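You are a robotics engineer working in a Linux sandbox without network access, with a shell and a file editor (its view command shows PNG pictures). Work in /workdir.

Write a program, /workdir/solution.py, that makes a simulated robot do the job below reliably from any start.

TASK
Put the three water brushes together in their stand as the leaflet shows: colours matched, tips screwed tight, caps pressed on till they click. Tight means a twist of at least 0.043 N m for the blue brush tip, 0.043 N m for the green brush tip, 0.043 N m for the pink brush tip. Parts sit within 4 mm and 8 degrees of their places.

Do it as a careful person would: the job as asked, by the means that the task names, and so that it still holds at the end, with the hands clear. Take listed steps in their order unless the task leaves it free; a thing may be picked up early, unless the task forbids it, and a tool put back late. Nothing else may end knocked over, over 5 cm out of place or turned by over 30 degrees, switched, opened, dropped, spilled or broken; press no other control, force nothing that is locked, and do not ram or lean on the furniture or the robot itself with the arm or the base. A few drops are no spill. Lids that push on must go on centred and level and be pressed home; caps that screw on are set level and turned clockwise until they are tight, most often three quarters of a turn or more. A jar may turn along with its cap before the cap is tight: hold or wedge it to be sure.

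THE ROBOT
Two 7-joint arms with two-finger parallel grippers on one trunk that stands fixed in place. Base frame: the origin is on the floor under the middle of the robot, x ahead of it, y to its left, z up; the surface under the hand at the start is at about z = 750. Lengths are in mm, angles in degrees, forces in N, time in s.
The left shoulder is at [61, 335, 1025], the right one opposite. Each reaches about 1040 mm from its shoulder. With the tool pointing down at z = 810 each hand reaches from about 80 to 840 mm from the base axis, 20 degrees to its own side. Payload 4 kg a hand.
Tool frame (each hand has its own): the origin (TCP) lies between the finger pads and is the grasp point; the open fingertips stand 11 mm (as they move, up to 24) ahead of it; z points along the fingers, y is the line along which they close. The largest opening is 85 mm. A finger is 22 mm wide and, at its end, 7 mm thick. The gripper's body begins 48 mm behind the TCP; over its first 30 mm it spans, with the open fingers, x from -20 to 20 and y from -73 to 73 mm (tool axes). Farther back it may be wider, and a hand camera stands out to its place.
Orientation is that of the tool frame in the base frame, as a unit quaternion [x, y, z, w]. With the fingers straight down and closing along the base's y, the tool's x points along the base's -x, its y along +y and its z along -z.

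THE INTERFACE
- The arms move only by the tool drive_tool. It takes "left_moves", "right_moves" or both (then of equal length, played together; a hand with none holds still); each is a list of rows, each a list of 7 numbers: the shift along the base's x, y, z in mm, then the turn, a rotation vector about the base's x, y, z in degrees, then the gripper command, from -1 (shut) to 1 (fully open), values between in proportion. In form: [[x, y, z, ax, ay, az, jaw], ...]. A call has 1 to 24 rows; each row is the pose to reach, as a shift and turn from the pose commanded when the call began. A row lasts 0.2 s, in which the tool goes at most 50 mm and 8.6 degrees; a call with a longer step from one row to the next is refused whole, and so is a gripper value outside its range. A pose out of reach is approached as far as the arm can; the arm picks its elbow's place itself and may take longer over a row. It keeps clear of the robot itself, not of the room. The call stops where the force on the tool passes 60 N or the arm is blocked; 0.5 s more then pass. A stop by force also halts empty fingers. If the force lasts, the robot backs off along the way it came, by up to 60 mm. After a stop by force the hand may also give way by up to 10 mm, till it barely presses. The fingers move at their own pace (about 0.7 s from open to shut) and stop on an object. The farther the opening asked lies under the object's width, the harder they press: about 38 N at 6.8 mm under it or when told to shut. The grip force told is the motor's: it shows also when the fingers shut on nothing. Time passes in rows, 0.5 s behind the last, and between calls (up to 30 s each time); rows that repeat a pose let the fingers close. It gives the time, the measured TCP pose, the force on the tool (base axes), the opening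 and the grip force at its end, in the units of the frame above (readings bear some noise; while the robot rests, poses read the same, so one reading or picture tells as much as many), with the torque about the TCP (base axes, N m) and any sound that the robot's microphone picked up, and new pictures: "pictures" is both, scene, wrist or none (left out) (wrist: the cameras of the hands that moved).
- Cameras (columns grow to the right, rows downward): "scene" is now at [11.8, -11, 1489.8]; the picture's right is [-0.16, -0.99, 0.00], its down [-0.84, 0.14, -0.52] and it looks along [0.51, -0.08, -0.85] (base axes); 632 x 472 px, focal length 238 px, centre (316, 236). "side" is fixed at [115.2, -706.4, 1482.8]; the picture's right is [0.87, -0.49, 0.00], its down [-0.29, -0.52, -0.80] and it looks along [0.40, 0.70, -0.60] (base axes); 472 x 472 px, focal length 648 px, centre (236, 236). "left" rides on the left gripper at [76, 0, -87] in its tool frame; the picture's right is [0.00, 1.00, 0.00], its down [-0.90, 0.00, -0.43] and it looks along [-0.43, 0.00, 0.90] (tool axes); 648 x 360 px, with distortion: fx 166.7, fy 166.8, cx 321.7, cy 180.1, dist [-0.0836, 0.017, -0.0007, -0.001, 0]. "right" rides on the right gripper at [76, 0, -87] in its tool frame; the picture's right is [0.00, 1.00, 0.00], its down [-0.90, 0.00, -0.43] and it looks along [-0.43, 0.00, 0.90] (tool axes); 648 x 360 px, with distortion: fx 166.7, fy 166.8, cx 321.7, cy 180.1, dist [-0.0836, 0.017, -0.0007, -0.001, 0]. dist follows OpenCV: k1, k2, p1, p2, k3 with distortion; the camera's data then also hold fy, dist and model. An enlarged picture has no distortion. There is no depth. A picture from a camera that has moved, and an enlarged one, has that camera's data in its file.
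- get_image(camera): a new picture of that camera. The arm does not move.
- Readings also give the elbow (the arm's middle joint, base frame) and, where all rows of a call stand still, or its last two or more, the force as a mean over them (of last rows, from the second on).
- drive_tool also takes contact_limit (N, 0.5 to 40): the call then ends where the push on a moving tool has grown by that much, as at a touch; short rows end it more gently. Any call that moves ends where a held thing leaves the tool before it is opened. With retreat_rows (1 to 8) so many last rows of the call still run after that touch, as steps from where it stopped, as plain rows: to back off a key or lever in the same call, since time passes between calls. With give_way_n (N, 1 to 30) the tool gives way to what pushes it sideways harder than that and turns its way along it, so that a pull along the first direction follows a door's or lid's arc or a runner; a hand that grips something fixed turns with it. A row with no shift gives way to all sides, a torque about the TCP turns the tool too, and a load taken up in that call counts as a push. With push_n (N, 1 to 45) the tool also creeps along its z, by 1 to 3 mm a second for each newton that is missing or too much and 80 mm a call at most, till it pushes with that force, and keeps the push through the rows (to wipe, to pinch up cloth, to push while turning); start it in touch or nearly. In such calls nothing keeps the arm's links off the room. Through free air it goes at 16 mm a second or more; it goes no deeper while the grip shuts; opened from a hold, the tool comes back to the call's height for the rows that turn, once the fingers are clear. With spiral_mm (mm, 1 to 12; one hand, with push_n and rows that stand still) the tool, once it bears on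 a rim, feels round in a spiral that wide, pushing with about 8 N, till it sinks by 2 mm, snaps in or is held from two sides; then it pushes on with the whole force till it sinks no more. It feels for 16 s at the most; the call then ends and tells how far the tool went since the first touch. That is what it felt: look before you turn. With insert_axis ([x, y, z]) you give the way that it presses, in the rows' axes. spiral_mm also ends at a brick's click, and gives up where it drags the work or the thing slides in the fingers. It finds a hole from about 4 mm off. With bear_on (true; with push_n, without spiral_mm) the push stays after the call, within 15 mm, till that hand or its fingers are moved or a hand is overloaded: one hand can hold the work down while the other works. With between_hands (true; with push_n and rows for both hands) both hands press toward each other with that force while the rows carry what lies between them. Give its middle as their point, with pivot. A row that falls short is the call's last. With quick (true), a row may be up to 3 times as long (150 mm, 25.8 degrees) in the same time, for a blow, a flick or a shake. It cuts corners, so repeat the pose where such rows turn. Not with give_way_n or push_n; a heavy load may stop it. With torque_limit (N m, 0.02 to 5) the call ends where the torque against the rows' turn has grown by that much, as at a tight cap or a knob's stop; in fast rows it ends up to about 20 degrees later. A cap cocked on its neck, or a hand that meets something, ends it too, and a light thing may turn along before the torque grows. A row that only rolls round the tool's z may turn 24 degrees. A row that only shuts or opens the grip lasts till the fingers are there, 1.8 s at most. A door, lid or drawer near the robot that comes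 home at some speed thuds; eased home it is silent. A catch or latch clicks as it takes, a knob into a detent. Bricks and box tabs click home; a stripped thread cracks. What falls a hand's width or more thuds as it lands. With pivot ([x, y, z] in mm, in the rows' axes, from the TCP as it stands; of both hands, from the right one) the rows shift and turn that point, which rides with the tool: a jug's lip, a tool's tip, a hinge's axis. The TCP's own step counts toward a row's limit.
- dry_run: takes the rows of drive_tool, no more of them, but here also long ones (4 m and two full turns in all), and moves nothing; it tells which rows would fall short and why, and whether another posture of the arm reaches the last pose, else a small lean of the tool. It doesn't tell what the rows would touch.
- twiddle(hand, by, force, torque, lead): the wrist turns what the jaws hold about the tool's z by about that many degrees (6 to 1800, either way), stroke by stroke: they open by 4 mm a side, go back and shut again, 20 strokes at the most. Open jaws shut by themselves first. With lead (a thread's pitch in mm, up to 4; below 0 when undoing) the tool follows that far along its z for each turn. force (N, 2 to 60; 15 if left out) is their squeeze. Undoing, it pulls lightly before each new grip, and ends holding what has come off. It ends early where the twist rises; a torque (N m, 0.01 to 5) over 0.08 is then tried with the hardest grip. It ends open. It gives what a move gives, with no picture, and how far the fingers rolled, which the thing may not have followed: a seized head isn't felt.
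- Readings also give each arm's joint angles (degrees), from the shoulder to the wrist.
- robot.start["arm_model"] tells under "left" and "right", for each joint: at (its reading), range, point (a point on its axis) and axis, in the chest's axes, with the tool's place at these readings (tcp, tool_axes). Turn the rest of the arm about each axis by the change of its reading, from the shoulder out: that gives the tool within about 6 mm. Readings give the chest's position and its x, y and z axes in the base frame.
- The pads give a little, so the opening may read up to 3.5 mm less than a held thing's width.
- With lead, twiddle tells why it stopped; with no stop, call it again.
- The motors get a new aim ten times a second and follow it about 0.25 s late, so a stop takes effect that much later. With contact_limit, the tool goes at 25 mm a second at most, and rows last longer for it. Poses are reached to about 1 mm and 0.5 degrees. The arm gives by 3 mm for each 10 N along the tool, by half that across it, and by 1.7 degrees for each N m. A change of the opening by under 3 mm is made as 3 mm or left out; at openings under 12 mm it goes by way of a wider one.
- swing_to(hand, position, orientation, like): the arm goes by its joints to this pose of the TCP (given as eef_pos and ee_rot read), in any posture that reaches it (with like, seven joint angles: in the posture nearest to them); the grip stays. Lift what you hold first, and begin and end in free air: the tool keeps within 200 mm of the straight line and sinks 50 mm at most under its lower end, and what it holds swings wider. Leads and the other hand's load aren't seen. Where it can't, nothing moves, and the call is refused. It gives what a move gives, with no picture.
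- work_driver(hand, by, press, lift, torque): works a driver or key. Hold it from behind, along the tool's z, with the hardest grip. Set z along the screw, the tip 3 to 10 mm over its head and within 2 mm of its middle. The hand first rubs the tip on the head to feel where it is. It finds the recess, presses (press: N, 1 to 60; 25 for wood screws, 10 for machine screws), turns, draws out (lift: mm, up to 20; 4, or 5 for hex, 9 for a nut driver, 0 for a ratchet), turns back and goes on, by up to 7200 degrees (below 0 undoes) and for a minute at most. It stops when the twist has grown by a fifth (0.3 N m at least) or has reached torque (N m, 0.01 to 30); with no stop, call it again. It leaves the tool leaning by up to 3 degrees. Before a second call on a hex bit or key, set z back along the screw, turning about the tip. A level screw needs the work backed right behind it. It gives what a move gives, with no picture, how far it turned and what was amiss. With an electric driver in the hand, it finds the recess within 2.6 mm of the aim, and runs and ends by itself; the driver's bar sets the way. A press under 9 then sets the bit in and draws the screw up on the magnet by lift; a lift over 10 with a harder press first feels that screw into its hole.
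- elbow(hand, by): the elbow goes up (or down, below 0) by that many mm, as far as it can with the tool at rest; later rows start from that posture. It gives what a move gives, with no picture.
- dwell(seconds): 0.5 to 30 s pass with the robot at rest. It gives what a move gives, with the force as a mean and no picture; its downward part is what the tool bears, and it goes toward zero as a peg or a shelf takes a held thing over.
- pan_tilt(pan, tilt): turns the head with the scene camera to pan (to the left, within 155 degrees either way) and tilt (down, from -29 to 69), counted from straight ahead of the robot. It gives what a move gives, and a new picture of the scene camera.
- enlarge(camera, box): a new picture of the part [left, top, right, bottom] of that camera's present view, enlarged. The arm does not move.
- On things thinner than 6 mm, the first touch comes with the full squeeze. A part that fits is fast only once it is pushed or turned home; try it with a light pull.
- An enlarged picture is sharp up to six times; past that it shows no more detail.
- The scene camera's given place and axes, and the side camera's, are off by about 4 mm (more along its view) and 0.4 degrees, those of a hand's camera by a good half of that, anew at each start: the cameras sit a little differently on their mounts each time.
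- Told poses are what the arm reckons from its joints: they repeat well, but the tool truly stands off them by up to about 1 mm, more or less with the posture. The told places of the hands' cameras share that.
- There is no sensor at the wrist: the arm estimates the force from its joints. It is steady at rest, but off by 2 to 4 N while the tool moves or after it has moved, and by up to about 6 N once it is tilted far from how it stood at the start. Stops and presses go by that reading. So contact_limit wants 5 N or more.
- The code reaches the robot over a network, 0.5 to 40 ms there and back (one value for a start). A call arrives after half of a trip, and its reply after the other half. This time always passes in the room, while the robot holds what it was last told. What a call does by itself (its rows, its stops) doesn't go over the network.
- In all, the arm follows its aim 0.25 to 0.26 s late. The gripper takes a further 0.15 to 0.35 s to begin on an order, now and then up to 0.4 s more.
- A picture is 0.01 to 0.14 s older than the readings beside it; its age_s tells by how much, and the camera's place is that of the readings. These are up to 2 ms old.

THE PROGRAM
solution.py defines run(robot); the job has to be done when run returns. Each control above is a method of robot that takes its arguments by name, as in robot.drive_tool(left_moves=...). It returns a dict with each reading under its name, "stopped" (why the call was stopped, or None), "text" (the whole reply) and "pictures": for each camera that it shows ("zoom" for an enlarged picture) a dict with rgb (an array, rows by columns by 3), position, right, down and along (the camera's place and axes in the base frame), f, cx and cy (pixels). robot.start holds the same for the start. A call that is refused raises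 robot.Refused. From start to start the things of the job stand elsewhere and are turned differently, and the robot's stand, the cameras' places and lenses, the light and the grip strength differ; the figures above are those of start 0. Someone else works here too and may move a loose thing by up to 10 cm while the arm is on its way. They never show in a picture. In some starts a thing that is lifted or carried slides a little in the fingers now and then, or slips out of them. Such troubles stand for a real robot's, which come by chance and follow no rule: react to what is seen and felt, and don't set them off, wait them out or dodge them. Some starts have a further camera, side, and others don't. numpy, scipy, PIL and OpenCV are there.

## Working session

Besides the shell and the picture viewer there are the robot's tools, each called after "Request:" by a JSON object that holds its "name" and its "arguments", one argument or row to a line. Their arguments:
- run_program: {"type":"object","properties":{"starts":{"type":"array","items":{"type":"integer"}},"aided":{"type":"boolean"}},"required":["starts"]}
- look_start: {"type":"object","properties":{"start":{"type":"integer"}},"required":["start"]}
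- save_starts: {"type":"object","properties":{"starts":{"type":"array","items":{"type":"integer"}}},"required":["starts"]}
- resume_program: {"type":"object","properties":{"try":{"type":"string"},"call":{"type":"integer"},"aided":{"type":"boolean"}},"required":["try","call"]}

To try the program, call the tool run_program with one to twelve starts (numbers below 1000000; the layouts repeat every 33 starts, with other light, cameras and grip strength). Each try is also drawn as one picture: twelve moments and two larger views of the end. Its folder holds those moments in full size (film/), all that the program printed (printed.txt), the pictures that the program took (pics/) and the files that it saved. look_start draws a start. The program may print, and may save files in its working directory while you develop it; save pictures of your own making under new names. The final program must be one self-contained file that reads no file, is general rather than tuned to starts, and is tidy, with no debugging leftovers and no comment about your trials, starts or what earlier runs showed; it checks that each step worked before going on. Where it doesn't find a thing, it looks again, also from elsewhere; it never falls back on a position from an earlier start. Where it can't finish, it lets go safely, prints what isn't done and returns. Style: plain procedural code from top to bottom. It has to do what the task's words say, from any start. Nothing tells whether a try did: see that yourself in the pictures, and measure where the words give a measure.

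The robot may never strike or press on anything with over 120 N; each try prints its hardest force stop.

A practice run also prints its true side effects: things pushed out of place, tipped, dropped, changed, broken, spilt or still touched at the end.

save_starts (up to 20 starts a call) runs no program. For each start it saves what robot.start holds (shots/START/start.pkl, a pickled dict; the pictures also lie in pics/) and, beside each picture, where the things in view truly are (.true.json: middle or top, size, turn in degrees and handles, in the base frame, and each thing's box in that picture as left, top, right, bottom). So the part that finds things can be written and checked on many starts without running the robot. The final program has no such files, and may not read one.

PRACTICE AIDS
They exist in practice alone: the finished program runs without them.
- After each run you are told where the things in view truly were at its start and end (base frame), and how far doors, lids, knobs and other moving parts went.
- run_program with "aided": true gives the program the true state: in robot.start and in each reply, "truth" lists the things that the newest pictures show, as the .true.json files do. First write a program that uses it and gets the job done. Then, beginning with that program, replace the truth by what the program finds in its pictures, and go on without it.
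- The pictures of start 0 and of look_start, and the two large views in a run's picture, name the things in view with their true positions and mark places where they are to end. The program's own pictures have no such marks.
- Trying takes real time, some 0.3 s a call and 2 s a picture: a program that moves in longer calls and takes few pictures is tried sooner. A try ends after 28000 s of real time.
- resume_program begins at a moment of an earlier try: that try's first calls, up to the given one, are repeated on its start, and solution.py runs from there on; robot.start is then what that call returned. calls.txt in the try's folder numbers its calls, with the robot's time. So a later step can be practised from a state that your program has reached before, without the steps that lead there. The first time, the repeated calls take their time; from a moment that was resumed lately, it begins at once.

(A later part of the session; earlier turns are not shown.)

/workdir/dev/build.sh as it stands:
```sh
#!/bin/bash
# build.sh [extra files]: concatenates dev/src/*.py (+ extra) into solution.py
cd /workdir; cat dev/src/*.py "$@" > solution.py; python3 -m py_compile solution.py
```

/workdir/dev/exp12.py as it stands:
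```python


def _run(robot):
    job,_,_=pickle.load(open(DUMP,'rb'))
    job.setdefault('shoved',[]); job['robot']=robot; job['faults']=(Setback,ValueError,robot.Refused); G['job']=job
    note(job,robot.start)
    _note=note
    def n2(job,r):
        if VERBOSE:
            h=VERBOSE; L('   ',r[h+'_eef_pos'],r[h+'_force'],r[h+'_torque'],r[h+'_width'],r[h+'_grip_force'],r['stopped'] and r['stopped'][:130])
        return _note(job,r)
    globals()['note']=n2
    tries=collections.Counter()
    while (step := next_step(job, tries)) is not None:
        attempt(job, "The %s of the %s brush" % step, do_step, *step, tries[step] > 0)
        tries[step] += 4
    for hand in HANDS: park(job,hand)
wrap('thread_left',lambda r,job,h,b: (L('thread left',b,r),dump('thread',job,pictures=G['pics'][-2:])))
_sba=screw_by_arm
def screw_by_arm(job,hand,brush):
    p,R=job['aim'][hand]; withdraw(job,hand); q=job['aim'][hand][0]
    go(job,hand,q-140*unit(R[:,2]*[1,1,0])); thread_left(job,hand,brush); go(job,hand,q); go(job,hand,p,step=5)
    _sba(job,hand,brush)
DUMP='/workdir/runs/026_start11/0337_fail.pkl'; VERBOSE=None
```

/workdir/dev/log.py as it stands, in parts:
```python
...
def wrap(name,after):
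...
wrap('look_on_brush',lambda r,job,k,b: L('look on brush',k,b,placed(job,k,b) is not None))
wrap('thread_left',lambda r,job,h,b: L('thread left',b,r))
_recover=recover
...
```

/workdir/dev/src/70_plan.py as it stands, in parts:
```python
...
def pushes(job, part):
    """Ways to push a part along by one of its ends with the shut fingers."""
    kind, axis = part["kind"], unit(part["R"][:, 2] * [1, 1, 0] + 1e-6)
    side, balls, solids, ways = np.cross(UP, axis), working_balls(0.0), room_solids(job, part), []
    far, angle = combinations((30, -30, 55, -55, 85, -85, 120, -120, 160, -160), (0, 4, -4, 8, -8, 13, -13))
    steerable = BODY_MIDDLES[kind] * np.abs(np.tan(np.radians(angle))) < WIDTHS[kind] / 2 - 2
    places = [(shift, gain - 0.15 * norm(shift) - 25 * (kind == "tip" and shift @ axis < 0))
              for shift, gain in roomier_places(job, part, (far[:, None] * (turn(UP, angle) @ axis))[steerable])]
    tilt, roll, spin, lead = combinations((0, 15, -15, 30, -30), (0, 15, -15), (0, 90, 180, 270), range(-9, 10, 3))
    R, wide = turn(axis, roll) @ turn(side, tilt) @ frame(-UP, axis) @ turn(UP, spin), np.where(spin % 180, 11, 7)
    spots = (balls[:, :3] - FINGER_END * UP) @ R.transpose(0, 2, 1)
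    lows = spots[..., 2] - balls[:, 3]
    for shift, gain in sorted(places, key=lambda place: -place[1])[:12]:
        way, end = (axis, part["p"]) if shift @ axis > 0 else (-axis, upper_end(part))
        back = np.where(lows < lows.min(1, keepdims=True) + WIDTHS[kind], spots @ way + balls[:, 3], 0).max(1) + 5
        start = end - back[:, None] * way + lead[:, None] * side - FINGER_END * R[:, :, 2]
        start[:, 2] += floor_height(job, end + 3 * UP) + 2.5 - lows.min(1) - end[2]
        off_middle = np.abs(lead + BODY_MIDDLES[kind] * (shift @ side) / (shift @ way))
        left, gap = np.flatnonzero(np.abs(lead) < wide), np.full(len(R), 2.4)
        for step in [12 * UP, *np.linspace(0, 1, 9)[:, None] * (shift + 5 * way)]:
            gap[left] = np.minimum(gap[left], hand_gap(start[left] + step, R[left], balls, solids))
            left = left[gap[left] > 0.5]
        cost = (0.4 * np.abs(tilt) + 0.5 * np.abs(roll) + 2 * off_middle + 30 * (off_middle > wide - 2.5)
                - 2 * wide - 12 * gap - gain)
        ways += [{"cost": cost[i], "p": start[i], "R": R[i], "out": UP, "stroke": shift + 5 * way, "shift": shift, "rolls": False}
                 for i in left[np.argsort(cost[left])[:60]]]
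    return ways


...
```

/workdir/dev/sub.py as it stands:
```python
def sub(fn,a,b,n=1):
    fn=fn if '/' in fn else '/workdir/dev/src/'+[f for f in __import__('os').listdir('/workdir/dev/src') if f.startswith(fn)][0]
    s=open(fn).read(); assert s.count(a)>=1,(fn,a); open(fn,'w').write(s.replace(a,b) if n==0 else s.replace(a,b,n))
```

```bash
cd /workdir && python3 - <<'E'
s=open('dev/exp12.py').read()
i=s.index("wrap('thread_left'")
open('dev/exp12.py','w').write(s[:i]+"DUMP='/workdir/runs/031_start46/0252_examine.pkl'; VERBOSE=None\n")
E
dev/build.sh dev/log.py dev/exp12.py; grep -n -E "examine|plan|PRINT|searched" runs/031_start46/log.txt | sed -n 1,200p | cut -c1-190 | sed -n 20,75p; sed -n 250,256p runs/031_start46/calls.txt | cut -c1-200
```

```text
81: 559.3 c261  examine blue tip 0.83 err[-3.7  0.1 -1.1] tilt 89/91
82: 559.3 c261  plan blue tip NONE
83: 559.3 c261  plan blue tip NONE
84: 559.3 c261  plan push blue tip ('left', array([-117.3,   25.5,    0. ]), array([ 2.2, -2.8, -9.3]))
86: 589.7 c276  searched [430.7 254.5 756. ] 110.0 missing []
87: 592.3 c279  examine blue tip 0.78 err[-1.7 -0.8 -0.8] tilt 90/91
88: 592.3 c279  plan blue tip NONE
89: 592.3 c279  plan blue tip NONE
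90: 592.3 c279  plan push blue tip ('left', array([47.4, 27.9, -0. ]), array([  0.,   0., -10.]))
92: 618.4 c291  searched [465.  249.8 754.7] 77.5 missing []
93: 619.9 c294  examine blue tip 0.79 err[-2.1 -0.5 -0.6] tilt 89/91
94: 619.9 c294  plan blue tip NONE
95: 619.9 c294  plan blue tip NONE
96: 619.9 c294  plan push blue tip ('left', array([47.4, 27.9, -0. ]), array([  0.,   0., -10.]))
98: 644.9 c306  searched [465.  250.  754.7] 77.5 missing []
99: 646.4 c309  examine blue tip 0.80 err[-2.1 -0.6 -1. ] tilt 91/91
100: 646.4 c309  plan blue tip NONE
101: 646.4 c309  plan blue tip NONE
102: 646.4 c309  plan push blue tip ('left', array([47.4, 28. , -0. ]), array([  0.,   0., -10.]))
104: 671.3 c321  searched [465.2 250.2 755.1] 77.5 missing []
106: 671.3 c321  PRINT The tip of the blue brush: no good grip was found.
107: 676.8 c326  examine blue tip 0.79 err[-2.2 -0.5 -0.8] tilt 90/91
108: 676.8 c326  plan blue tip NONE
109: 676.8 c326  plan blue tip NONE
110: 676.8 c326  plan push blue tip ('left', array([47.4, 27.9, -0. ]), array([  0.,   0., -10.]))
112: 701.8 c338  searched [464.9 250.2 755.1] 77.5 missing []
113: 703.3 c341  examine blue tip 0.77 err[-2.2 -0.6 -0.8] tilt 90/91
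114: 703.3 c341  plan blue tip NONE
115: 703.3 c341  plan blue tip NONE
116: 703.3 c341  plan push blue tip ('left', array([47.4, 27.9, -0. ]), array([  0.,   0., -10.]))
118: 728.4 c353  searched [465.2 250.  755.1] 77.5 missing []
119: 729.9 c356  examine blue tip 0.80 err[-2.1 -0.8 -0.9] tilt 91/91
120: 729.9 c356  plan blue tip NONE
121: 729.9 c356  plan blue tip NONE
122: 729.9 c356  plan push blue tip ('left', array([47.4, 27.9, -0. ]), array([  0.,   0., -10.]))
124: 754.8 c368  searched [465.1 249.9 755. ] 77.5 missing []
125: 756.2 c371  examine blue tip 0.80 err[-2.1 -0.6 -0.9] tilt 91/91
126: 756.2 c371  plan blue tip NONE
127: 756.2 c371  plan blue tip NONE
128: 756.2 c371  plan push blue tip ('left', array([47.4, 27.9, -0. ]), array([  0.,   0., -10.]))
130: 781.1 c383  searched [464.9 250.1 754.9] 77.5 missing []
132: 781.1 c383  PRINT The tip of the blue brush: no good grip was found.
133: 786.6 c388  examine blue tip 0.80 err[-2.4 -0.6 -0.6] tilt 89/91
134: 786.6 c388  plan blue tip NONE
135: 786.6 c388  plan blue tip NONE
136: 786.6 c388  plan push blue tip ('left', array([47.4, 28. , -0. ]), array([  0.,   0., -10.]))
138: 811.6 c400  searched [465.  250.1 755.1] 77.5 missing []
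139: 813.1 c403  examine blue tip 0.81 err[-2.1 -0.7 -0.9] tilt 90/91
140: 813.1 c403  plan blue tip NONE
141: 813.1 c403  plan blue tip NONE
142: 813.1 c403  plan push blue tip ('left', array([47.4, 27.9, -0. ]), array([  0.,   0., -10.]))
144: 838.0 c415  searched [465.2 250.  754.8] 77.5 missing []
145: 839.6 c418  examine blue tip 0.80 err[-2.1 -0.6 -0.5] tilt 89/91
146: 839.6 c418  plan blue tip NONE
147: 839.6 c418  plan blue tip NONE
148: 839.6 c418  plan push blue tip ('left', array([47.4, 27.9, -0. ]), array([  0.,   0., -10.]))
250 544.2 s swing_to
251 544.2 s enlarge
252 544.3 s enlarge
253 548.7 s drive_tool
254 552.9 s swing_to
255 552.9 s enlarge
256 553.0 s enlarge
```

```bash
cd /workdir && sed -n 72,86p runs/031_start46/log.txt | cut -c1-200; ls runs/031_start46/*.pkl | sed -n 15,32p
```

```text
 530.2 c246   check green ['0.73', '0.74'] err[ 0.3 -0.1  1.1] tilt 0/0
 530.2 c246  DONE tip green
 544.2 c252  examine blue tip 0.84 err[-1.6  0.  -0.6] tilt 89/91
 544.2 c252  plan blue tip NONE
 544.2 c252  plan blue tip NONE
 544.2 c252  plan push blue tip ('left', array([-117.2,   25.8,    0. ]), array([ 2.2, -2.9, -9.3]))
 552.9 c256   second look blue tip 0.84 err[-1.6 -0.1 -0.6] tilt 89/91 [-0.  0.  0.]
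 552.9 c256  do_step SETBACK the blue tip has moved
 552.9 c256  PRINT The tip of the blue brush: the blue tip has moved.
 559.3 c261  examine blue tip 0.83 err[-3.7  0.1 -1.1] tilt 89/91
 559.3 c261  plan blue tip NONE
 559.3 c261  plan blue tip NONE
 559.3 c261  plan push blue tip ('left', array([-117.3,   25.5,    0. ]), array([ 2.2, -2.8, -9.3]))
 570.9 c265   second look blue tip 0.87 err[-1.7 -1.3 -0. ] tilt 90/91 [ 2.  -1.2  0.5]
 589.7 c276  searched [430.7 254.5 756. ] 110.0 missing []
runs/031_start46/0134_watch.pkl
runs/031_start46/0146_examine.pkl
runs/031_start46/0165_watch.pkl
runs/031_start46/0169_watch.pkl
runs/031_start46/0173_watch.pkl
runs/031_start46/0198_examine.pkl
runs/031_start46/0220_watch.pkl
runs/031_start46/0224_watch.pkl
runs/031_start46/0228_watch.pkl
runs/031_start46/0252_examine.pkl
runs/031_start46/0256_fail.pkl
runs/031_start46/0261_examine.pkl
runs/031_start46/0279_examine.pkl
runs/031_start46/0294_examine.pkl
runs/031_start46/0309_examine.pkl
runs/031_start46/0321_fail.pkl
runs/031_start46/0326_examine.pkl
runs/031_start46/0341_examine.pkl
```

Request:
{"name": "resume_program", "arguments": {
  "try": "031_start46",
  "call": 252,
  "aided": true
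}}

```text
start 46: the program ran to its end; ended at 936 s after 223 calls; force stops 0; side effects: none; picture: runs/032_start46/film.png
truly, at the start (base frame, mm): water brush stand middle [436.0, 7.0, 780.0], turned 100.0 degrees; blue brush barrel middle [295.0, -4.0, 770.0], turned 90.0 degrees; green brush barrel middle [345.0, -4.0, 770.0], turned 90.0 degrees; pink brush barrel middle [245.0, -4.0, 770.0], turned 90.0 degrees; blue brush tip middle [491.0, 243.0, 756.0], turned 172.0 degrees; water brush cap middle [272.0, -110.0, 771.0], turned 146.0 degrees; green brush tip middle [298.0, 66.0, 768.0], turned -180.0 degrees; water brush cap middle [468.0, -231.0, 771.0], turned -155.0 degrees; pink brush tip middle [350.0, -97.0, 768.0], turned 85.0 degrees; water brush cap middle [462.0, -167.0, 771.0], turned -155.0 degrees; leaflet middle [622.0, 0.0, 895.0], turned -90.0 degrees; water brush drawing board middle [465.0, 0.0, 762.0], turned -90.0 degrees
truly, at the end (base frame, mm): water brush stand middle [436.0, 7.0, 780.0], turned 100.0 degrees; blue brush barrel middle [447.0, -57.0, 818.0], turned 99.0 degrees; green brush barrel middle [436.0, 7.0, 818.0], turned 98.0 degrees; pink brush barrel middle [425.0, 71.0, 818.0], turned -82.0 degrees; blue brush tip middle [447.0, -57.0, 879.0], turned 55.0 degrees; water brush cap middle [447.0, -57.0, 884.0], turned -141.0 degrees; green brush tip middle [436.0, 7.0, 881.0], turned -67.0 degrees; water brush cap middle [425.0, 71.0, 884.0], turned -51.0 degrees; pink brush tip middle [425.0, 71.0, 883.0], turned -37.0 degrees; water brush cap middle [436.0, 7.0, 884.0], turned -161.0 degrees
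robot time 936, cpu 26, calls 223
```

```bash
cd /workdir && sed -n 1,40p runs/032_start46/log.txt | cut -c1-220
```

```text
 544.3 c2    examine blue tip 0.84 err[-1.5  0.  -0.5] tilt 89/91
 544.3 c2    plan blue tip NONE
 544.3 c2    plan blue tip NONE
 544.3 c2    plan shove blue tip [489.5 243.  755.5] ('left', 'roll', array([ 2.2, 14.8, -0. ]), array([-0.4, -2.6, -9.7]), array([0.4, 2.6, 9.7]), -167)
 559.6 c7     second look blue tip 0.89 err[-3.2 -1.4 -0.5] tilt 91/91 [-1.8 -1.2  0. ]
 562.7 c10      drive_tool  stopped in row 12 (left hand): touch  [499.7, 240.6, 787.4] [-0.5, 0.4, -0.3] 0.0
 565.9 c11      drive_tool 7   [504.8, 268.8, 783.3] [-1.9, 2.9, 7.5] 0.0
 573.7 c16   searched [488.9 249.1 755.5] 57.49999999999625 missing []
 574.7 c19   examine blue tip 0.83 err[-3.1 -0.2 -1.2] tilt 89/91
 574.7 c19   plan blue tip right t30 r0 f1 s12 b3.0 o4 132
 595.5 c27    second look blue tip 0.87 err[-1.8  0.3  0.7] tilt 90/91 [1.3 0.7 0.7]
 595.5 c27    revised t30 r0 f1 s12 b4.0 o8
 605.4 c34   taken blue tip w 12.4 f 16.8 [-3.1  0.  28.3] [ 8.6 -0.  -5. ]
 613.1 c41    watch m 0.65 0.78 off [61.5  8.9 61.7] grip [-4.3 -0.5 29.4] [ 8.7  0.1 -4.9] err[-0.5  0.2 -0.5] tilt 1/1 | tgt err[ 0.4 -0.3 -0.2] tilt 0/0 scene [ 0.5 -1.5 -0.7] [79, 81, 37, 65]
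 616.2 c45    watch m 0.64 0.79 off [-1.   0.5 11.2] grip [-3.9 -0.4 30.1] [ 8.6  0.  -5. ] err[-0.7  0.1  0.1] tilt 1/1 | tgt err[ 0.1 -0.  -0.1] tilt 0/0 scene [-0.  -1.2  0.2] [66, 53, 35, 60]
 617.3 c47      drive_tool  stopped in row 8 (right hand): touch  [462.6, -75.3, 881.7] [2.2, -2.0, 2.8] 12.4
 619.8 c49    watch m 0.63 0.79 off [-0.4  0.1  0.2] grip [-3.7 -0.4 30.1] [ 8.6  0.1 -5.1] err[-0.2 -0.3 -0.1] tilt 1/0 | tgt err[-0.1 -0.2 -0.2] tilt 0/0 scene [-0.1 -1.2  0.2] [69, 29, 34, 46]
 622.4 c51   set on blue
 627.6 c59    check blue ['0.78', '0.78'] err[ 0.1 -0.2 -0.2] tilt 0/0
 633.1 c62   twiddle 1030.0 6 None [446.2, -56.3, 887.2] 20.8
 698.5 c63   twiddle 53.0 3 the twist at the wrist rose to the torque asked for [446.7, -56.9, 887.9] 19.6
 721.6 c64   twiddle 2.0 2 the twist at the wrist rose to the torque asked for [446.8, -56.8, 888.0] 19.6
 734.6 c67    check blue ['0.74', '0.76'] err[-0.3 -0.6  0.7] tilt 0/0
 734.6 c67   DONE tip blue
 739.7 c72   examine cap 0.78 err[0.2 0.6 0.5] tilt 88/90
 739.7 c72   plan cap right t30 r-8 f1 s48 b6.0 o13 87
 748.5 c78    second look cap 0.77 err[ 0.   0.6 -0.1] tilt 90/90 [-0.1  0.3 -0.3]
 748.5 c78    revised t30 r-8 f1 s40 b4.0 o13
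 757.5 c84   taken cap w 18.4 f 21.0 [-27.4   0.   42.2] [ 8.7  0.  -5. ]
 766.8 c91    watch m 0.73 0.70 off [ 59.8 -23.   71.8] grip [-27.    0.1  41.8] [ 8.6 -0.1 -5. ] err[-0.2 -0.2  0.6] tilt 0/0 | tgt err[-0.1 -0.2 -0.2] tilt 0/0 scene [ 0.7 -1.5  0.5] [190, 14, 88, 47]
 769.2 c95    watch m 0.82 0.79 off [ 0.1 -0.2 54.8] grip [-27.3  -0.1  41.8] [ 8.6 -0.1 -5. ] err[ 0.1 -0.4  0.7] tilt 0/0 | tgt err[ 0.3 -0.1 -0.1] tilt 0/0 scene [ 0.7 -1.4  0.6] [167, 52, 84, 47]
 770.7 c97      drive_tool  stopped in row 19 (right hand): touch  [440.5, -14.7, 899.8] [1.2, -2.1, 4.8] 18.4
 775.4 c99    watch m 0.87 0.80 off [ 0.1  0.1 -0.1] grip [-27.4   0.1  41.5] [ 8.6 -0.1 -5. ] err[ 0.1 -0.   0.8] tilt 0/0 | tgt err[ 0.1 -0.1 -0.1] tilt 0/0 scene [ 0.6 -1.5  0.7] [190, 33, 80, 25]
 778.6 c101  set on green
 784.9 c109   check green ['0.64', '0.00', '0.80'] err[-0.2 -0.   0.8] tilt 0/0
 788.2 c112     drive_tool  stopped in row 9 (right hand): touch  [435.9, 7.6, 939.5] [1.8, -0.3, 1.7] 0.0
 790.7 c113     drive_tool 18   [436.1, 8.7, 938.8] [1.6, -1.2, 18.1] 0.0
 792.8 c114     drive_tool 28  snap [436.6, 10.4, 937.3] [1.7, -1.0, 28.0] 0.0
 796.0 c117   check green ['0.62', '0.00', '0.82'] err[-0.8  0.2  1.5] tilt 0/0
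 796.0 c117  DONE cap green
```

```bash
cd /workdir && python3 - <<'E'
exec(open('/workdir/dev/sub.py').read())
sub('70','- 25 * (kind == "tip" and shift @ axis < 0))','- 45 * (kind == "tip" and shift @ axis < 0))')
E
sed -i 's/0252_examine/0279_examine/' dev/exp12.py; dev/build.sh dev/log.py dev/exp12.py
```

```text
(no output)
```

Request:
{"name": "resume_program", "arguments": {
  "try": "031_start46",
  "call": 279,
  "aided": true
}}

```text
start 46: the program ran to its end; ended at 982 s after 218 calls; force stops 0; side effects: none; picture: runs/033_start46/film.png
truly, at the start (base frame, mm): water brush stand middle [436.0, 7.0, 780.0], turned 100.0 degrees; blue brush barrel middle [295.0, -4.0, 770.0], turned 90.0 degrees; green brush barrel middle [345.0, -4.0, 770.0], turned 90.0 degrees; pink brush barrel middle [245.0, -4.0, 770.0], turned 90.0 degrees; blue brush tip middle [491.0, 243.0, 756.0], turned 172.0 degrees; water brush cap middle [272.0, -110.0, 771.0], turned 146.0 degrees; green brush tip middle [298.0, 66.0, 768.0], turned -180.0 degrees; water brush cap middle [468.0, -231.0, 771.0], turned -155.0 degrees; pink brush tip middle [350.0, -97.0, 768.0], turned 85.0 degrees; water brush cap middle [462.0, -167.0, 771.0], turned -155.0 degrees; leaflet middle [622.0, 0.0, 895.0], turned -90.0 degrees; water brush drawing board middle [465.0, 0.0, 762.0], turned -90.0 degrees
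truly, at the end (base frame, mm): water brush stand middle [436.0, 7.0, 780.0], turned 100.0 degrees; blue brush barrel middle [447.0, -57.0, 818.0], turned 96.0 degrees; green brush barrel middle [436.0, 7.0, 818.0], turned 98.0 degrees; pink brush barrel middle [425.0, 71.0, 818.0], turned -82.0 degrees; blue brush tip middle [447.0, -57.0, 879.0], turned 58.0 degrees; water brush cap middle [447.0, -57.0, 884.0], turned -142.0 degrees; green brush tip middle [436.0, 7.0, 881.0], turned -66.0 degrees; water brush cap middle [425.0, 71.0, 884.0], turned -50.0 degrees; pink brush tip middle [425.0, 71.0, 883.0], turned -37.0 degrees; water brush cap middle [436.0, 7.0, 884.0], turned -161.0 degrees
robot time 982, cpu 32, calls 218
```

```bash
cd /workdir && sed -n 1,16p runs/033_start46/log.txt | cut -c1-220
```

```text
 593.1 c3    examine blue tip 0.77 err[-1.8 -0.8 -0.7] tilt 90/91
 593.1 c3    plan blue tip NONE
 593.1 c3    plan blue tip NONE
 593.1 c3    plan shove blue tip [441.2 236.2 755.3] ('left', 'roll', array([-4.5, 14.3, -0. ]), array([ 0.8, -2.5, -9.7]), array([-0.8,  2.5,  9.7]), -152)
 610.0 c7     second look blue tip 0.86 err[-2.1 -1.4  0.1] tilt 91/91 [-0.2 -0.3 -0. ]
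 613.5 c10      drive_tool  stopped in row 12 (left hand): touch  [452.2, 239.8, 787.3] [-1.0, 0.4, -1.6] 0.0
 616.6 c11      drive_tool 7   [443.7, 267.0, 783.5] [-2.4, 0.9, 6.6] 0.0
 624.8 c16   searched [438.6 242.7 756.1] 57.49999999999625 missing []
 625.8 c19   examine blue tip 0.82 err[-2.8  0.4 -0.8] tilt 93/91
 625.8 c19   plan blue tip right t40 r8 f1 s7 b3.0 o8 139
 650.0 c27    second look blue tip 0.85 err[-1.4  0.1  0.4] tilt 90/91 [ 1.5  0.  -0.1]
 650.0 c27    revised t40 r8 f1 s9 b3.0 o13
 659.9 c34   taken blue tip w 12.8 f 18.6 [ 2.   0.  28.1] [ 7.7 -0.  -6.4]
 667.7 c41    watch m 0.61 0.76 off [57.3 25.4 61.9] grip [ 1.7 -0.4 29.7] [ 7.7  0.1 -6.4] err[-0.6  0.3 -0.1] tilt 0/1 | tgt err[ 0.2 -0.1  0. ] tilt 0/0 scene [ 0.1 -1.3  0. ] [79, 100, 40, 65]
 670.8 c45    watch m 0.67 0.78 off [ 0.1 -0.3 11.3] grip [ 1.8 -0.3 29.8] [ 7.6  0.1 -6.5] err[-0.8  0.5 -0.6] tilt 1/0 | tgt err[-0.1 -0.1  0.1] tilt 0/0 scene [-0.1 -1.2  0.1] [72, 45, 38, 61]
 674.1 c49    watch m 0.67 0.78 off [-0.3  0.1 -0.3] grip [ 2.2 -0.4 29.6] [ 7.5  0.1 -6.6] err[-1.  -0.2 -0.2] tilt 1/0 | tgt err[-0.8 -0.1  0.1] tilt 0/0 scene [-0.  -1.2  0.1] [75, 32, 36, 48]
```

```bash
cd /workdir && cat dev/src/40_see.py dev/src/50_find.py
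```

```text
# ---------------------------------------------------------------- pictures

HUES = {"blue": (-0.69, 0.72), "green": (-0.77, -0.64), "pink": (0.88, 0.47)}


def chroma(rgb):
    return np.log((rgb[..., [0, 2]] + 8) / (rgb[..., 1:2] + 8))


def likeness(rgb, paint):
    """How well colours go with a paint, from 0 to 1."""
    red, blue = np.moveaxis(chroma(rgb), -1, 0)
    if paint in HUES:
        a, b = HUES[paint]
        value = (a * red + b * blue - 1.2 * np.abs(a * blue - b * red)) / 0.45
    elif paint == "wood":
        value = (red - blue - 0.04) / 0.2
    elif paint == "brown":
        value = np.minimum((red - 0.1) / 0.15, 1 - blue / 0.2)
    else:
        value = np.log(200 / (rgb.mean(-1) + 8)) / 1.8
    return np.clip(value, 0, 1)


def camera_pose(shot):
    return np.array(shot["position"], float), frame(np.array(shot["along"], float), np.array(shot["right"], float))


def learn_camera(job, name, shot):
    """Keeps a camera's lens, colour cast and place (a hand's camera: in the tool frame)."""
    p, R = camera_pose(shot)
    if name in HANDS:
        at, axes = tool_pose(job, name)
        p, R = (p - at) @ axes, axes.T @ R
    colours = shot["rgb"].reshape(-1, 3).astype(float)
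    red, blue = np.median(chroma(colours[(colours.min(1) > 50) & (colours.max(1) < 250)]), 0)
    job["cameras"][name] = {"p": p, "R": R, "f": shot["f"], "c": np.array([shot["cx"], shot["cy"]]),
                            "dist": shot.get("dist", np.zeros(2))[:2], "size": np.array(shot["rgb"].shape[1::-1]),
                            "gains": np.exp([-red, 0, -blue]), "error": np.zeros(3)}


def camera_now(job, name):
    camera = job["cameras"][name]
    at, axes = tool_pose(job, name) if name in HANDS else (np.zeros(3), np.eye(3))
    return at + axes @ camera["p"], axes @ camera["R"]


def robot_balls(job, eye):
    """Balls that cover what the robot hides from an eye."""
    balls = []
    for hand in HANDS:
        centres, radii = arm_balls(job["arm"][hand], joints(job, hand), hand_balls(job["now"][hand + "_width"], True))
        centres = centres[0]
        centres[10:] += tool_pose(job, hand)[0] - chain(job["arm"][hand], joints(job, hand))[0][0, 7]
        balls.append(np.c_[centres, radii + 14 * (radii > 40)])
    balls = np.concatenate(balls)
    return balls[norm(balls[:, :3] - eye) > balls[:, 3] + 20]


def as_picture(job, name, shot):
    camera = job["cameras"][name]
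    p, R = camera_pose(shot)
    p = p + camera_now(job, name)[1] @ camera["error"]
    return {"camera": name, "time": job["now"]["time_s"], "p": p, "R": R,
            "f": shot["f"], "c": np.array([shot["cx"], shot["cy"]]) - 0.5,
            "rgb": cv2.GaussianBlur((shot["rgb"] * camera["gains"]).astype(np.float32), (0, 0), 0.7),
            "balls": robot_balls(job, p), "doubt": 0.3 if name in HANDS else 2.0}


def raw_pixels(job, name, points):
    camera = job["cameras"][name]
    p, R = camera_now(job, name)
    rays = (points - p) @ R
    flat = rays[..., :2] / np.maximum(rays[..., 2:], 0.4 * norm(rays)[..., None])
    square = (flat ** 2).sum(-1, keepdims=True)
    return camera["c"] + camera["f"] * flat * (1 + camera["dist"][0] * square + camera["dist"][1] * square ** 2)


def enlarged(job, name, centre, zoom):
    size = job["cameras"][name]["size"]
    span = np.round(size / zoom)
    corner = np.clip(np.round(centre - span / 2), 0, size - span)
    reply = job["robot"].enlarge(camera=name, box=[int(v) for v in (*corner, *(corner + span))])
    return as_picture(job, name, reply["pictures"]["zoom"])


def look(job, name, points, margin):
    """The closest picture that shows the points, and margin mm round them."""
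    axes = camera_now(job, name)[1].T
    pixels = raw_pixels(job, name, np.reshape(points, (-1, 1, 3)) + margin * np.r_[axes, -axes]).reshape(-1, 2)
    zoom = (job["cameras"][name]["size"] / np.ptp(pixels, axis=0)).min()
    return enlarged(job, name, (pixels.min(0) + pixels.max(0)) / 2, np.clip(zoom, 1.6, 6))


def look_over(job, name, points, zoom):
    """Pictures that together show the area which the points span."""
    size = job["cameras"][name]["size"]
    pixels = np.clip(raw_pixels(job, name, points), 0.12 * size * [name in HANDS, 0], size * [0.88 if name in HANDS else 1, 1])
    low, high, span = pixels.min(0), pixels.max(0), 0.92 * size / zoom
    counts = np.ceil((high - low) / span).astype(int).clip(1)
    shares = [(np.arange(count) + 0.5) / count for count in counts]
    return [enlarged(job, name, low + (high - low) * [u, v], zoom) for u in shares[0] for v in shares[1]]


def project(picture, points):
    """Pixels and depths of points."""
    rays = (points - picture["p"]) @ picture["R"]
    return picture["c"] + picture["f"] * rays[..., :2] / np.maximum(rays[..., 2:], 1.0), rays[..., 2]


def colours_at(image, pixels):
    pixels = pixels.astype(np.float32)
    return cv2.remap(image, pixels[..., 0], pixels[..., 1], cv2.INTER_LINEAR, borderMode=cv2.BORDER_REPLICATE)


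def in_picture(picture, pixels, border=0.0):
    return ((pixels >= border) & (pixels <= np.array(picture["rgb"].shape[1::-1]) - 1 - border)).all(-1)


# ---------------------------------------------------------------- fitting outlines to pictures

def known_things(job):
    return [one for one in (job["board"], job["stand"]) if one is not None] + job["parts"]


def behind_balls(eye, points, balls):
    rays = unit(points - eye)
    along = np.minimum(rays @ (balls[:, :3] - eye).T, norm(points - eye)[:, None]).clip(0)
    square = norm(balls[:, :3] - eye) ** 2 - 2 * along * (rays @ (balls[:, :3] - eye).T) + along ** 2
    return (square < balls[:, 3] ** 2).any(1)


def behind_piece(eye, points, one, solid):
    """Which points are hidden by a piece of a thing."""
    eye, points = (eye - one["p"]) @ one["R"], (points - one["p"]) @ one["R"]
    rays = unit(points - eye)
    near = norm(np.cross(rays, solid["centre"] - eye)) < solid["reach"]
    normals, offsets = solid["planes"][:, :3], solid["planes"][:, 3]
    start, end = normals @ eye + offsets, (points - rays)[near] @ normals.T + offsets
    share = start / np.where(np.abs(start - end) < 1e-9, 1e-9, start - end)
    enter = np.where(end < start, share, 0).max(1, initial=0)
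    leave = np.where(end < start, 1, share).min(1, initial=1)
    near[near] = enter < leave
    return near


def hidden(picture, points, things, own=(None, None)):
    """Which points are hidden by the robot or by the things, but for one piece of a thing."""
    covered = behind_balls(picture["p"], points, picture["balls"])
    for one in things:
        for solid in shape(one["kind"], one["colour"]):
            if one is not own[0] or solid is not own[1]:
                covered |= behind_piece(picture["p"], points, one, solid)
    return covered


def outline(picture, one, solid, others):
    """Points on the part of a piece's outline that is in sight, and the outline's normals in the picture."""
    points = one["p"] + solid["points"] @ one["R"].T
    pixels, depth = project(picture, points)
    if depth.min() < 10:
        lines = (points[:, None] + np.linspace(0, 1, 12)[:, None, None, None] * (points - points[:, None])).reshape(-1, 3)
        points = lines[project(picture, lines)[1] > 30]
        pixels, depth = project(picture, points)
    if len(points) < 4:
        return np.zeros((0, 3)), np.zeros((0, 2))
    first = cv2.convexHull(pixels.astype(np.float32), returnPoints=False)[:, 0]
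    second = np.roll(first, -1)
    way = np.r_[0, np.cumsum(norm(pixels[second] - pixels[first]))]
    stops = np.arange(1.5, way[-1], 4.0)
    side = np.searchsorted(way, stops) - 1
    a, b, share = first[side], second[side], (stops - way[side]) / np.diff(way)[side]
    shown = in_picture(picture, pixels[a] + share[:, None] * (pixels[b] - pixels[a]), 4)
    a, b, share = a[shown], b[shown], share[shown]
    share = share * depth[a] / (share * depth[a] + (1 - share) * depth[b])
    points = points[a] + share[:, None] * (points[b] - points[a])
    normals = unit(pixels[b] - pixels[a])[:, ::-1] * [1, -1]
    shown = ~hidden(picture, points, others, (one, solid)) | (one["kind"] == "pads")
    return points[shown], normals[shown]


def edges_across(picture, pixels, normals, paint, reach):
    """Offsets and strengths (0 to 1) of the edges that lie up to reach pixels off an outline."""
    steps = np.arange(-reach - 3, reach + 4.0)
    spots = pixels[:, None] + steps[:, None] * normals[:, None]
    along = 1.5 * normals[:, None, ::-1] * [1, -1]
    rgb = sum(colours_at(picture["rgb"], spots + side * along) for side in (-1, 0, 1)) / 3
    slope = norm(rgb[:, 3:-1] - rgb[:, 1:-3])
    before, peak, after = slope[:, :-2], slope[:, 1:-1], slope[:, 2:]
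    offsets = steps[3:-3] + np.clip((before - after) / np.minimum(2 * (before - 2 * peak + after), -1e-6), -0.5, 0.5)
    contrast = peak / (rgb[:, 3:-3].mean(-1) + 25)
    strength = np.where((peak >= before) & (peak > after), contrast ** 2 / (contrast ** 2 + 0.06 ** 2), 0)
    if paint in ("white", "clear"):
        return offsets, strength * np.clip(1.6 - 3 * norm(chroma(rgb[:, 1:-5])), 0.1, 1)
    alike = likeness(rgb, paint)
    return offsets, strength * np.clip(2.5 * (alike[:, :-6] - alike[:, 6:]), 0, 1)


def leeway(things, pictures, pivot, axes, shifts, turns):
    """Things that move as one in a fit: by about shifts (mm) along the axes and turns about them."""
    moves = np.zeros((6, 6))
    moves[:3, :3], moves[3:, 3:] = axes * shifts, axes * np.radians(turns)
    return {"things": things, "pictures": pictures, "pivot": np.array(pivot, float), "moves": moves,
            "poses": [(one["p"], one["R"]) for one in things], "amounts": np.zeros(6)}


def move_group(group, amounts):
    shift, swing = np.split(group["moves"] @ amounts, 2)
    R = Rotation.from_rotvec(swing).as_matrix()
    for one, (p0, R0) in zip(group["things"], group["poses"]):
        one["p"], one["R"] = group["pivot"] + shift + R @ (p0 - group["pivot"]), R @ R0
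    group["amounts"] = amounts


def viewpoint(picture):
    """Pictures from one viewpoint share the error of their camera's place."""
    return picture["camera"], picture["time"] if picture["camera"] in HANDS else None


def sightings(job, groups, views, reach):
    """For each piece in each picture: the edges near its outline, and how the outline moves with the unknowns."""
    fitted = [one for group in groups for one in group["things"]]
    things = fitted + [one for one in known_things(job) if not any(one is other for other in fitted)]
    found = []
    for g, group in enumerate(groups):
        for picture in group["pictures"]:
            k = 6 * len(groups) + 3 * views.index(viewpoint(picture))
            others = [one for one in things if one["state"] != "held" or picture["time"] == job["now"]["time_s"]]
            for one in group["things"]:
                for solid in shape(one["kind"], one["colour"]):
                    points, normals = outline(picture, one, solid, others) if solid["paint"] else ([], [])
                    if len(points) < 3:
                        continue
                    pixels, depth = project(picture, points)
                    scale = picture["f"] / np.median(depth)
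                    pull = np.c_[picture["f"] * normals, -((pixels - picture["c"]) * normals).sum(1)] / depth[:, None]
                    pull = pull @ picture["R"].T
                    rates = np.zeros((len(points), 6 * len(groups) + 3 * len(views)))
                    lever = points - group["pivot"] - group["moves"][:3] @ group["amounts"]
                    rates[:, 6 * g:6 * g + 6] = np.c_[pull, np.cross(lever, pull)] @ group["moves"]
                    rates[:, k:k + 3] = -pull * picture["doubt"]
                    offsets, strength = edges_across(picture, pixels, normals, solid["paint"], int(reach * scale) + 3)
                    found.append({"picture": picture, "thing": one, "paint": solid["paint"], "scale": scale,
                                  "rates": rates, "offsets": offsets, "strength": strength, "pixels": pixels})
    return found


def best_edges(seen, expected, width):
    """For each outline point the likeliest edge's offset, and its weight."""
    match = seen["strength"] * np.exp(-0.5 * ((seen["offsets"] - expected[:, None]) / width) ** 2)
    best = np.arange(len(match)), match.argmax(1)
    return seen["offsets"][best], match[best]


def settle(job, groups, reach):
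    """Moves the groups, and the cameras a little, till their outlines lie on the edges that are within reach."""
    pictures = list({id(picture): picture for group in groups for picture in group["pictures"]}.values())
    places, views = [picture["p"] for picture in pictures], list(dict.fromkeys(map(viewpoint, pictures)))
    unknowns = np.r_[np.concatenate([group["amounts"] for group in groups]), np.zeros(3 * len(views))]
    for widest, narrowest in ((reach, reach / 3), (reach / 2, 0.2), (0.4, 0.1)):
        found = sightings(job, groups, views, 1.5 * widest)
        step, swells = np.zeros(len(unknowns)), np.zeros(len(found))
        for width in np.geomspace(widest, narrowest, 6):
            stiffness, load, fitted = np.eye(len(unknowns)), -unknowns, []
            for seen, swell in zip(found, swells):
                rates = seen["rates"]
                offsets, weights = best_edges(seen, rates @ step + swell, 0.8 + width * seen["scale"])
                weights = weights / (1.5 + 0.5 * width * seen["scale"]) ** 2
                firmness = weights.sum() + 1 / (0.3 + 0.1 * seen["scale"]) ** 2
                mean_rate, mean_offset = weights @ rates / firmness, weights @ offsets / firmness
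                stiffness = stiffness + (rates.T * weights) @ (rates - mean_rate)
                load = load + (rates.T * weights) @ (offsets - mean_offset)
                fitted.append((mean_rate, mean_offset))
            step = np.linalg.solve(stiffness, load)
            swells = [mean_offset - mean_rate @ step for mean_rate, mean_offset in fitted]
        unknowns = unknowns + step
        for group, amounts in zip(groups, unknowns[:6 * len(groups)].reshape(-1, 6)):
            move_group(group, amounts)
        errors = dict(zip(views, unknowns[6 * len(groups):].reshape(-1, 3)))
        for picture, place in zip(pictures, places):
            picture["p"] = place + picture["doubt"] * errors[viewpoint(picture)]
    for seen, swell in zip(found, swells):
        seen["weights"] = best_edges(seen, seen["rates"] @ step + swell, 0.8 + 0.15 * seen["scale"])[1]
    for picture, place in zip(pictures, places):
        picture["p"] = place
    return {"amounts": [group["amounts"] for group in groups], "found": found,
            "shifts": {viewpoint(picture): picture["doubt"] * errors[viewpoint(picture)] for picture in pictures}}


def match_of(one, found):
    """The share of a thing's outline in sight that has an edge under it; a cap needs it at its white ends too."""
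    def share(paints):
        weights = [seen["weights"] for seen in found if seen["thing"] is one and (paints is None or seen["paint"] in paints)]
        return np.concatenate(weights + [np.zeros(10 if paints is None else 3)]).mean()

    return (share(None) + 2 * min(share(None), share(["white"]))) / 3 if one["kind"] == "cap" else share(None)


def points_in_sight(one, found):
    return sum(len(seen["weights"]) for seen in found if seen["thing"] is one)


def fit(job, groups, reach=4.0, restarts=0, spread=0.4):
    """Fits the groups to their pictures, from afar and from near, and from more starts of the first group.

    Each thing gets its "match". The result's "shifts" tell how far each viewpoint seems to be off.
    """
    things, random, results = [one for group in groups for one in group["things"]], np.random.default_rng(0), []
    for n, far in enumerate([reach, reach / 3] + restarts * [reach / 2]):
        for group in groups:
            move_group(group, spread * random.normal(size=6) * (n > 1 and group is groups[0]))
        result = settle(job, groups, far)
        result["matches"] = [match_of(one, result["found"]) for one in things]
        results.append(result)
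    best = max(results, key=lambda result: sum(result["matches"]) - 0.002 * np.sum(np.square(result["amounts"])))
    for group, amounts in zip(groups, best["amounts"]):
        move_group(group, amounts)
    for one, match in zip(things, best["matches"]):
        one["match"] = match
    return best


# ---------------------------------------------------------------- finding things in pictures

LEAST_MATCH = {"barrel": 0.45, "tip": 0.4, "cap": 0.52}


def top_view(pictures, p, R, low, high, step, covers=()):
    """Pictures from one viewpoint, laid out on the level plane of frame (p, R); covers are (thing, piece) pairs."""
    x, y = np.meshgrid(np.arange(low[0], high[0], step), np.arange(low[1], high[1], step))
    points = p + np.stack([x, y, 0 * x], -1) @ R.T
    rgb, shown = np.zeros(points.shape, np.float32), np.zeros(x.shape, bool)
    for picture in pictures:
        pixels, depth = project(picture, points)
        colours, inside = colours_at(picture["rgb"], pixels), in_picture(picture, pixels) & (depth > 0)
        both = inside & shown
        if both.sum() > 50:
            colours *= np.median(rgb[both].sum(-1) / (colours[both].sum(-1) + 1))
        rgb[inside & ~shown] = colours[inside & ~shown]
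        shown |= inside
    eye, grid = pictures[0]["p"], points[1::3, 1::3]
    covered = behind_balls(eye, grid.reshape(-1, 3), pictures[0]["balls"])
    for one, solid in covers:
        covered |= behind_piece(eye, grid.reshape(-1, 3), one, solid)
    covered = cv2.resize(covered.reshape(grid.shape[:2]).astype(np.float32), x.shape[::-1])
    return {"points": points, "rgb": rgb, "shown": shown & (covered < 0.05), "step": step, "R": R, "eye": eye}


def matches(view, layers, score_of, angles, count=1, apart=15.0):
    """The best places of a template in a top view, as (score, point, direction).

    score_of gets a function that gives a layer's mean over a rectangle (x, y, length, width) of the template.
    """
    rows, columns = view["shown"].shape
    size, step = int(np.hypot(rows, columns)), view["step"]
    best, best_angle = np.full((rows, columns), -9.0), np.zeros((rows, columns))
    for angle in angles:
        axes = turn(UP, angle)[:2, :2]
        warp = np.c_[axes, np.array([columns, rows]) / 2 - axes @ [size / 2, size / 2]]
        turned = {name: cv2.warpAffine(layer.astype(np.float32), warp, (size, size), flags=cv2.INTER_LINEAR | cv2.WARP_INVERSE_MAP)
                  for name, layer in layers.items()}

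        def mean(name, x, y, long, wide):
            blurred = cv2.blur(turned[name], (int(long / step) | 1, int(wide / step) | 1))
            return np.roll(blurred, (-round(y / step), -round(x / step)), (0, 1))

        score = cv2.warpAffine(score_of(mean), warp, (columns, rows))
        best_angle[score > best], best = angle, np.maximum(best, score)
    found = []
    for _ in range(count):
        peak = np.unravel_index(best.argmax(), best.shape)
        found.append((best[peak], view["points"][peak], view["R"] @ heading(best_angle[peak])))
        best[norm(view["points"] - view["points"][peak]) < apart] = -9
    return found


def paint_layers(view, paints):
    return {paint: likeness(view["rgb"], paint) * view["shown"] for paint in paints}


def board_template(mean):
    """Wood up to the leaflet's foot, none round it, and paper behind it."""
    half = LEAFLET_FOOT / 2
    rim = mean("wood", -half - 14, 0, 20, 440) + sum(mean("wood", 0, y, 300, 24) for y in (-246, 246))
    return (mean("wood", 0, 0, LEAFLET_FOOT, BOARD_WIDTH) - 0.2 * rim - 0.3 * mean("wood", half + 50, 0, 90, 380)
            + 0.2 * mean("bright", half + 90, 0, 160, 380))


def stand_template(mean):
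    dots = sum(mean(name, *(SOCKETS[name] + DOT_OFFSET)[:2], 9, 9) for name in COLOURS)
    return mean("brown", 0, 0, 66, 204) + dots / 3


def barrel_template(mean):
    return mean("paint", 0, 0, 80, 13) - 0.2 * mean("paint", 0, 0, 100, 40)


def tip_template(mean):
    return mean("paint", 0, 0, 23, 9) - 0.3 * np.maximum(mean("paint", -21, 0, 8, 9), mean("paint", 21, 0, 8, 9))


def cap_template(mean):
    """A grey tube whose ends are lighter than what lies round them, on all sides but one."""
    steps = [mean("light", x, 0, 7, 11) - mean("light", *around)
             for x in (-27, 27) for around in ((x, -16, 9, 5), (x, 16, 9, 5), (1.5 * x, 0, 5, 13))]
    steps = np.sort(np.minimum(steps, 0.35), 0)
    tube = mean("light", 0, 0, 42, 9) - (mean("light", 0, -14, 46, 4) + mean("light", 0, 14, 46, 4)) / 2
    return 2 * steps[1] + 0.7 * steps.mean(0) + np.clip(tube, -0.2, 0.1) + 2 * (mean("grey", 0, 0, 62, 9) - 1)


def spot_board(job, picture):
    view = top_view([picture], (job["table_z"] + BOARD_THICKNESS) * UP, np.eye(3), (-50, -800), (1200, 800), 5.0)
    bright = view["rgb"].min(-1) > 1.1 * np.median(view["rgb"].min(-1)[view["shown"]])
    layers = paint_layers(view, ["wood"]) | {"bright": bright & view["shown"]}
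    score, point, direction = matches(view, layers, board_template, np.arange(0, 360, 3))[0]
    return thing("board", point - direction * LEAFLET_FOOT / 2, frame(UP, direction)) if score > 0.35 else None


def fixture_leeway(job, one, pictures, shift, lift):
    """Leeway of the board, or of the stand with the parts that are in it."""
    carried = in_stand(job) if one["kind"] == "stand" else []
    pivot = one["p"] + (one["kind"] == "board") * one["R"][:, 0] * LEAFLET_FOOT / 2
    return leeway([one] + carried, pictures, pivot, np.eye(3), [shift, shift, lift], [0, 0, 0.4 * shift])


def fit_fixtures(job, things, pictures, shift, lift, reach):
    fit(job, [fixture_leeway(job, one, pictures, shift, lift) for one in things], reach)
    return min(one["match"] for one in things)


def spot_stand(job, pictures):
    """The stand's pose from its dots, or None."""
    board = job["board"]
    view = top_view(pictures, board["p"] + 2 * STAND_HALF[2] * UP, board["R"], (-60, -380), (420, 380), 2.0,
                    [(board, shape("board", None)[1])])
    score, point, direction = matches(view, paint_layers(view, COLOURS + ("brown",)), stand_template, np.arange(0, 360, 3))[0]
    return (point, frame(UP, direction)) if score > 0.9 else None


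def floor_height(job, points):
    """Height of the stand, the board or the table under points."""
    board, stand = job["board"], job["stand"]
    x, y, _ = np.moveaxis((points - board["p"]) @ board["R"], -1, 0)
    heights = np.where((x > 0) & (x < BOARD_DEPTH) & (np.abs(y) < BOARD_WIDTH / 2), board["p"][2], job["table_z"])
    if stand is None:
        return heights
    x, y, z = np.moveaxis((points - stand["p"]) @ stand["R"], -1, 0)
    return np.where((np.abs(x) < STAND_HALF[0]) & (np.abs(y) < STAND_HALF[1]) & (z > 0), stand["p"][2], heights)


def lying(job, kind, colour, eye, point, direction):
    """The ways in which a part may lie where the ray from an eye through a point meets it.

    It may point either way; at an edge it may lie on the upper floor, on the lower one, or on both.
    """
    ray, reach, guesses = unit(point - eye), BODY_MIDDLES[kind], []
    floor = max(floor_height(job, point) - BOARD_THICKNESS / 2, job["table_z"] + BOARD_THICKNESS / 2)
    rough = point + ray * (floor + WIDTHS[kind] / 2 - point[2]) / ray[2]
    ends = rough + np.outer([-reach - 5, reach + 5], direction)
    floors = [set(floor_height(job, end + corners([-7, -7, 0], [7, 7, 0]))) for end in ends]
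    for back, front in set(itertools.product(*floors)) | {(max(floors[0] | floors[1]),) * 2}:
        for way in (1, -1):
            slope = 0.2 if kind == "tip" and colour != "blue" and back == front else 0.0
            centre = point + ray * ((back + front + WIDTHS[kind]) / 2 + 1.5 * slope - point[2]) / ray[2]
            axis = unit(way * (direction + (front - back) / (2 * reach + 10) * UP) - slope * UP)
            guesses.append(thing(kind, centre - reach * axis, frame(axis, UP), colour))
    return guesses


def lying_leeway(part, pictures, shift=5.0, lift=2.0):
    level = frame(UP, part["R"][:, 2] + 1e-6 * EX)
    turns = [0.5, 0.7, 6] if part["kind"] == "barrel" else [0, 6, 8]
    return leeway([part], pictures, middle(part), level, [shift, shift, lift], turns)


def best_guess(job, parts, pictures, reach, restarts=0):
    """Of guesses at one part, the one that fits the pictures best."""
    for part in parts:
        fit(job, [lying_leeway(part, pictures)], reach)
    best = max(parts, key=lambda part: part["match"])
    if restarts:
        fit(job, [lying_leeway(best, pictures)], reach, restarts)
    return best


def overlaps(job, part):
    """Whether a part would lie in a thing that is known."""
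    line = part["p"] + np.linspace(4, length(part) - 4, 12)[:, None] * part["R"][:, 2]
    return clearance(line, 0, standing_solids(job)) < -1


def spot_parts(job, pictures, kind, colour, count, area):
    """Likely new parts of one sort within an area, in pictures from one viewpoint; the likeliest first.

    The area lies about the height of the board, or over that of the stand's top.
    """
    board, stand = job["board"], job["stand"]
    level = stand["p"][2] + 6 if stand is not None and area[0, 2] > stand["p"][2] else board["p"][2] + 2
    area = ((area - board["p"]) @ board["R"])[:, :2]
    covers = [(one, solid) for one in known_things(job) for solid in shape(one["kind"], one["colour"])
              if one["kind"] != "board" or solid["paint"] is None]
    view = top_view(pictures, np.r_[board["p"][:2], level], board["R"], area.min(0) - 30, area.max(0) + 30, 1.5, covers)
    view["shown"] &= (view["points"] - board["p"]) @ board["R"][:, 0] > -TABLE_RIM
    if kind == "cap":
        red, blue = np.moveaxis(chroma(view["rgb"]), -1, 0)
        layers = {"light": np.log((view["rgb"][..., 2] + 10) / 300) * view["rgb"].any(-1),
                  "grey": np.clip(2 - np.hypot(red, blue) / 0.12, 0, 1) * view["shown"]}
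    else:
        layers = {"paint": paint_layers(view, [colour])[colour]}
    template, least = {"barrel": (barrel_template, 0.45), "tip": (tip_template, 0.3), "cap": (cap_template, 0.1)}[kind]
    found = []
    for score, point, direction in matches(view, layers, template, np.arange(0, 180, 7.5), count, 15 if kind == "cap" else 50):
        if score > least:
            part = best_guess(job, lying(job, kind, colour, view["eye"], point, direction), pictures, 4.0)
            part["score"] = score
            if part["match"] > LEAST_MATCH[kind]:
                found.append(part)
    return sorted(found, key=lambda part: -part["match"] - 0.5 * part["score"])
```

```bash
cd /workdir && dev/build.sh dev/log.py && rm -rf /tmp/src_034 && cp -r dev/src /tmp/src_034
```

```text
(no output)
```

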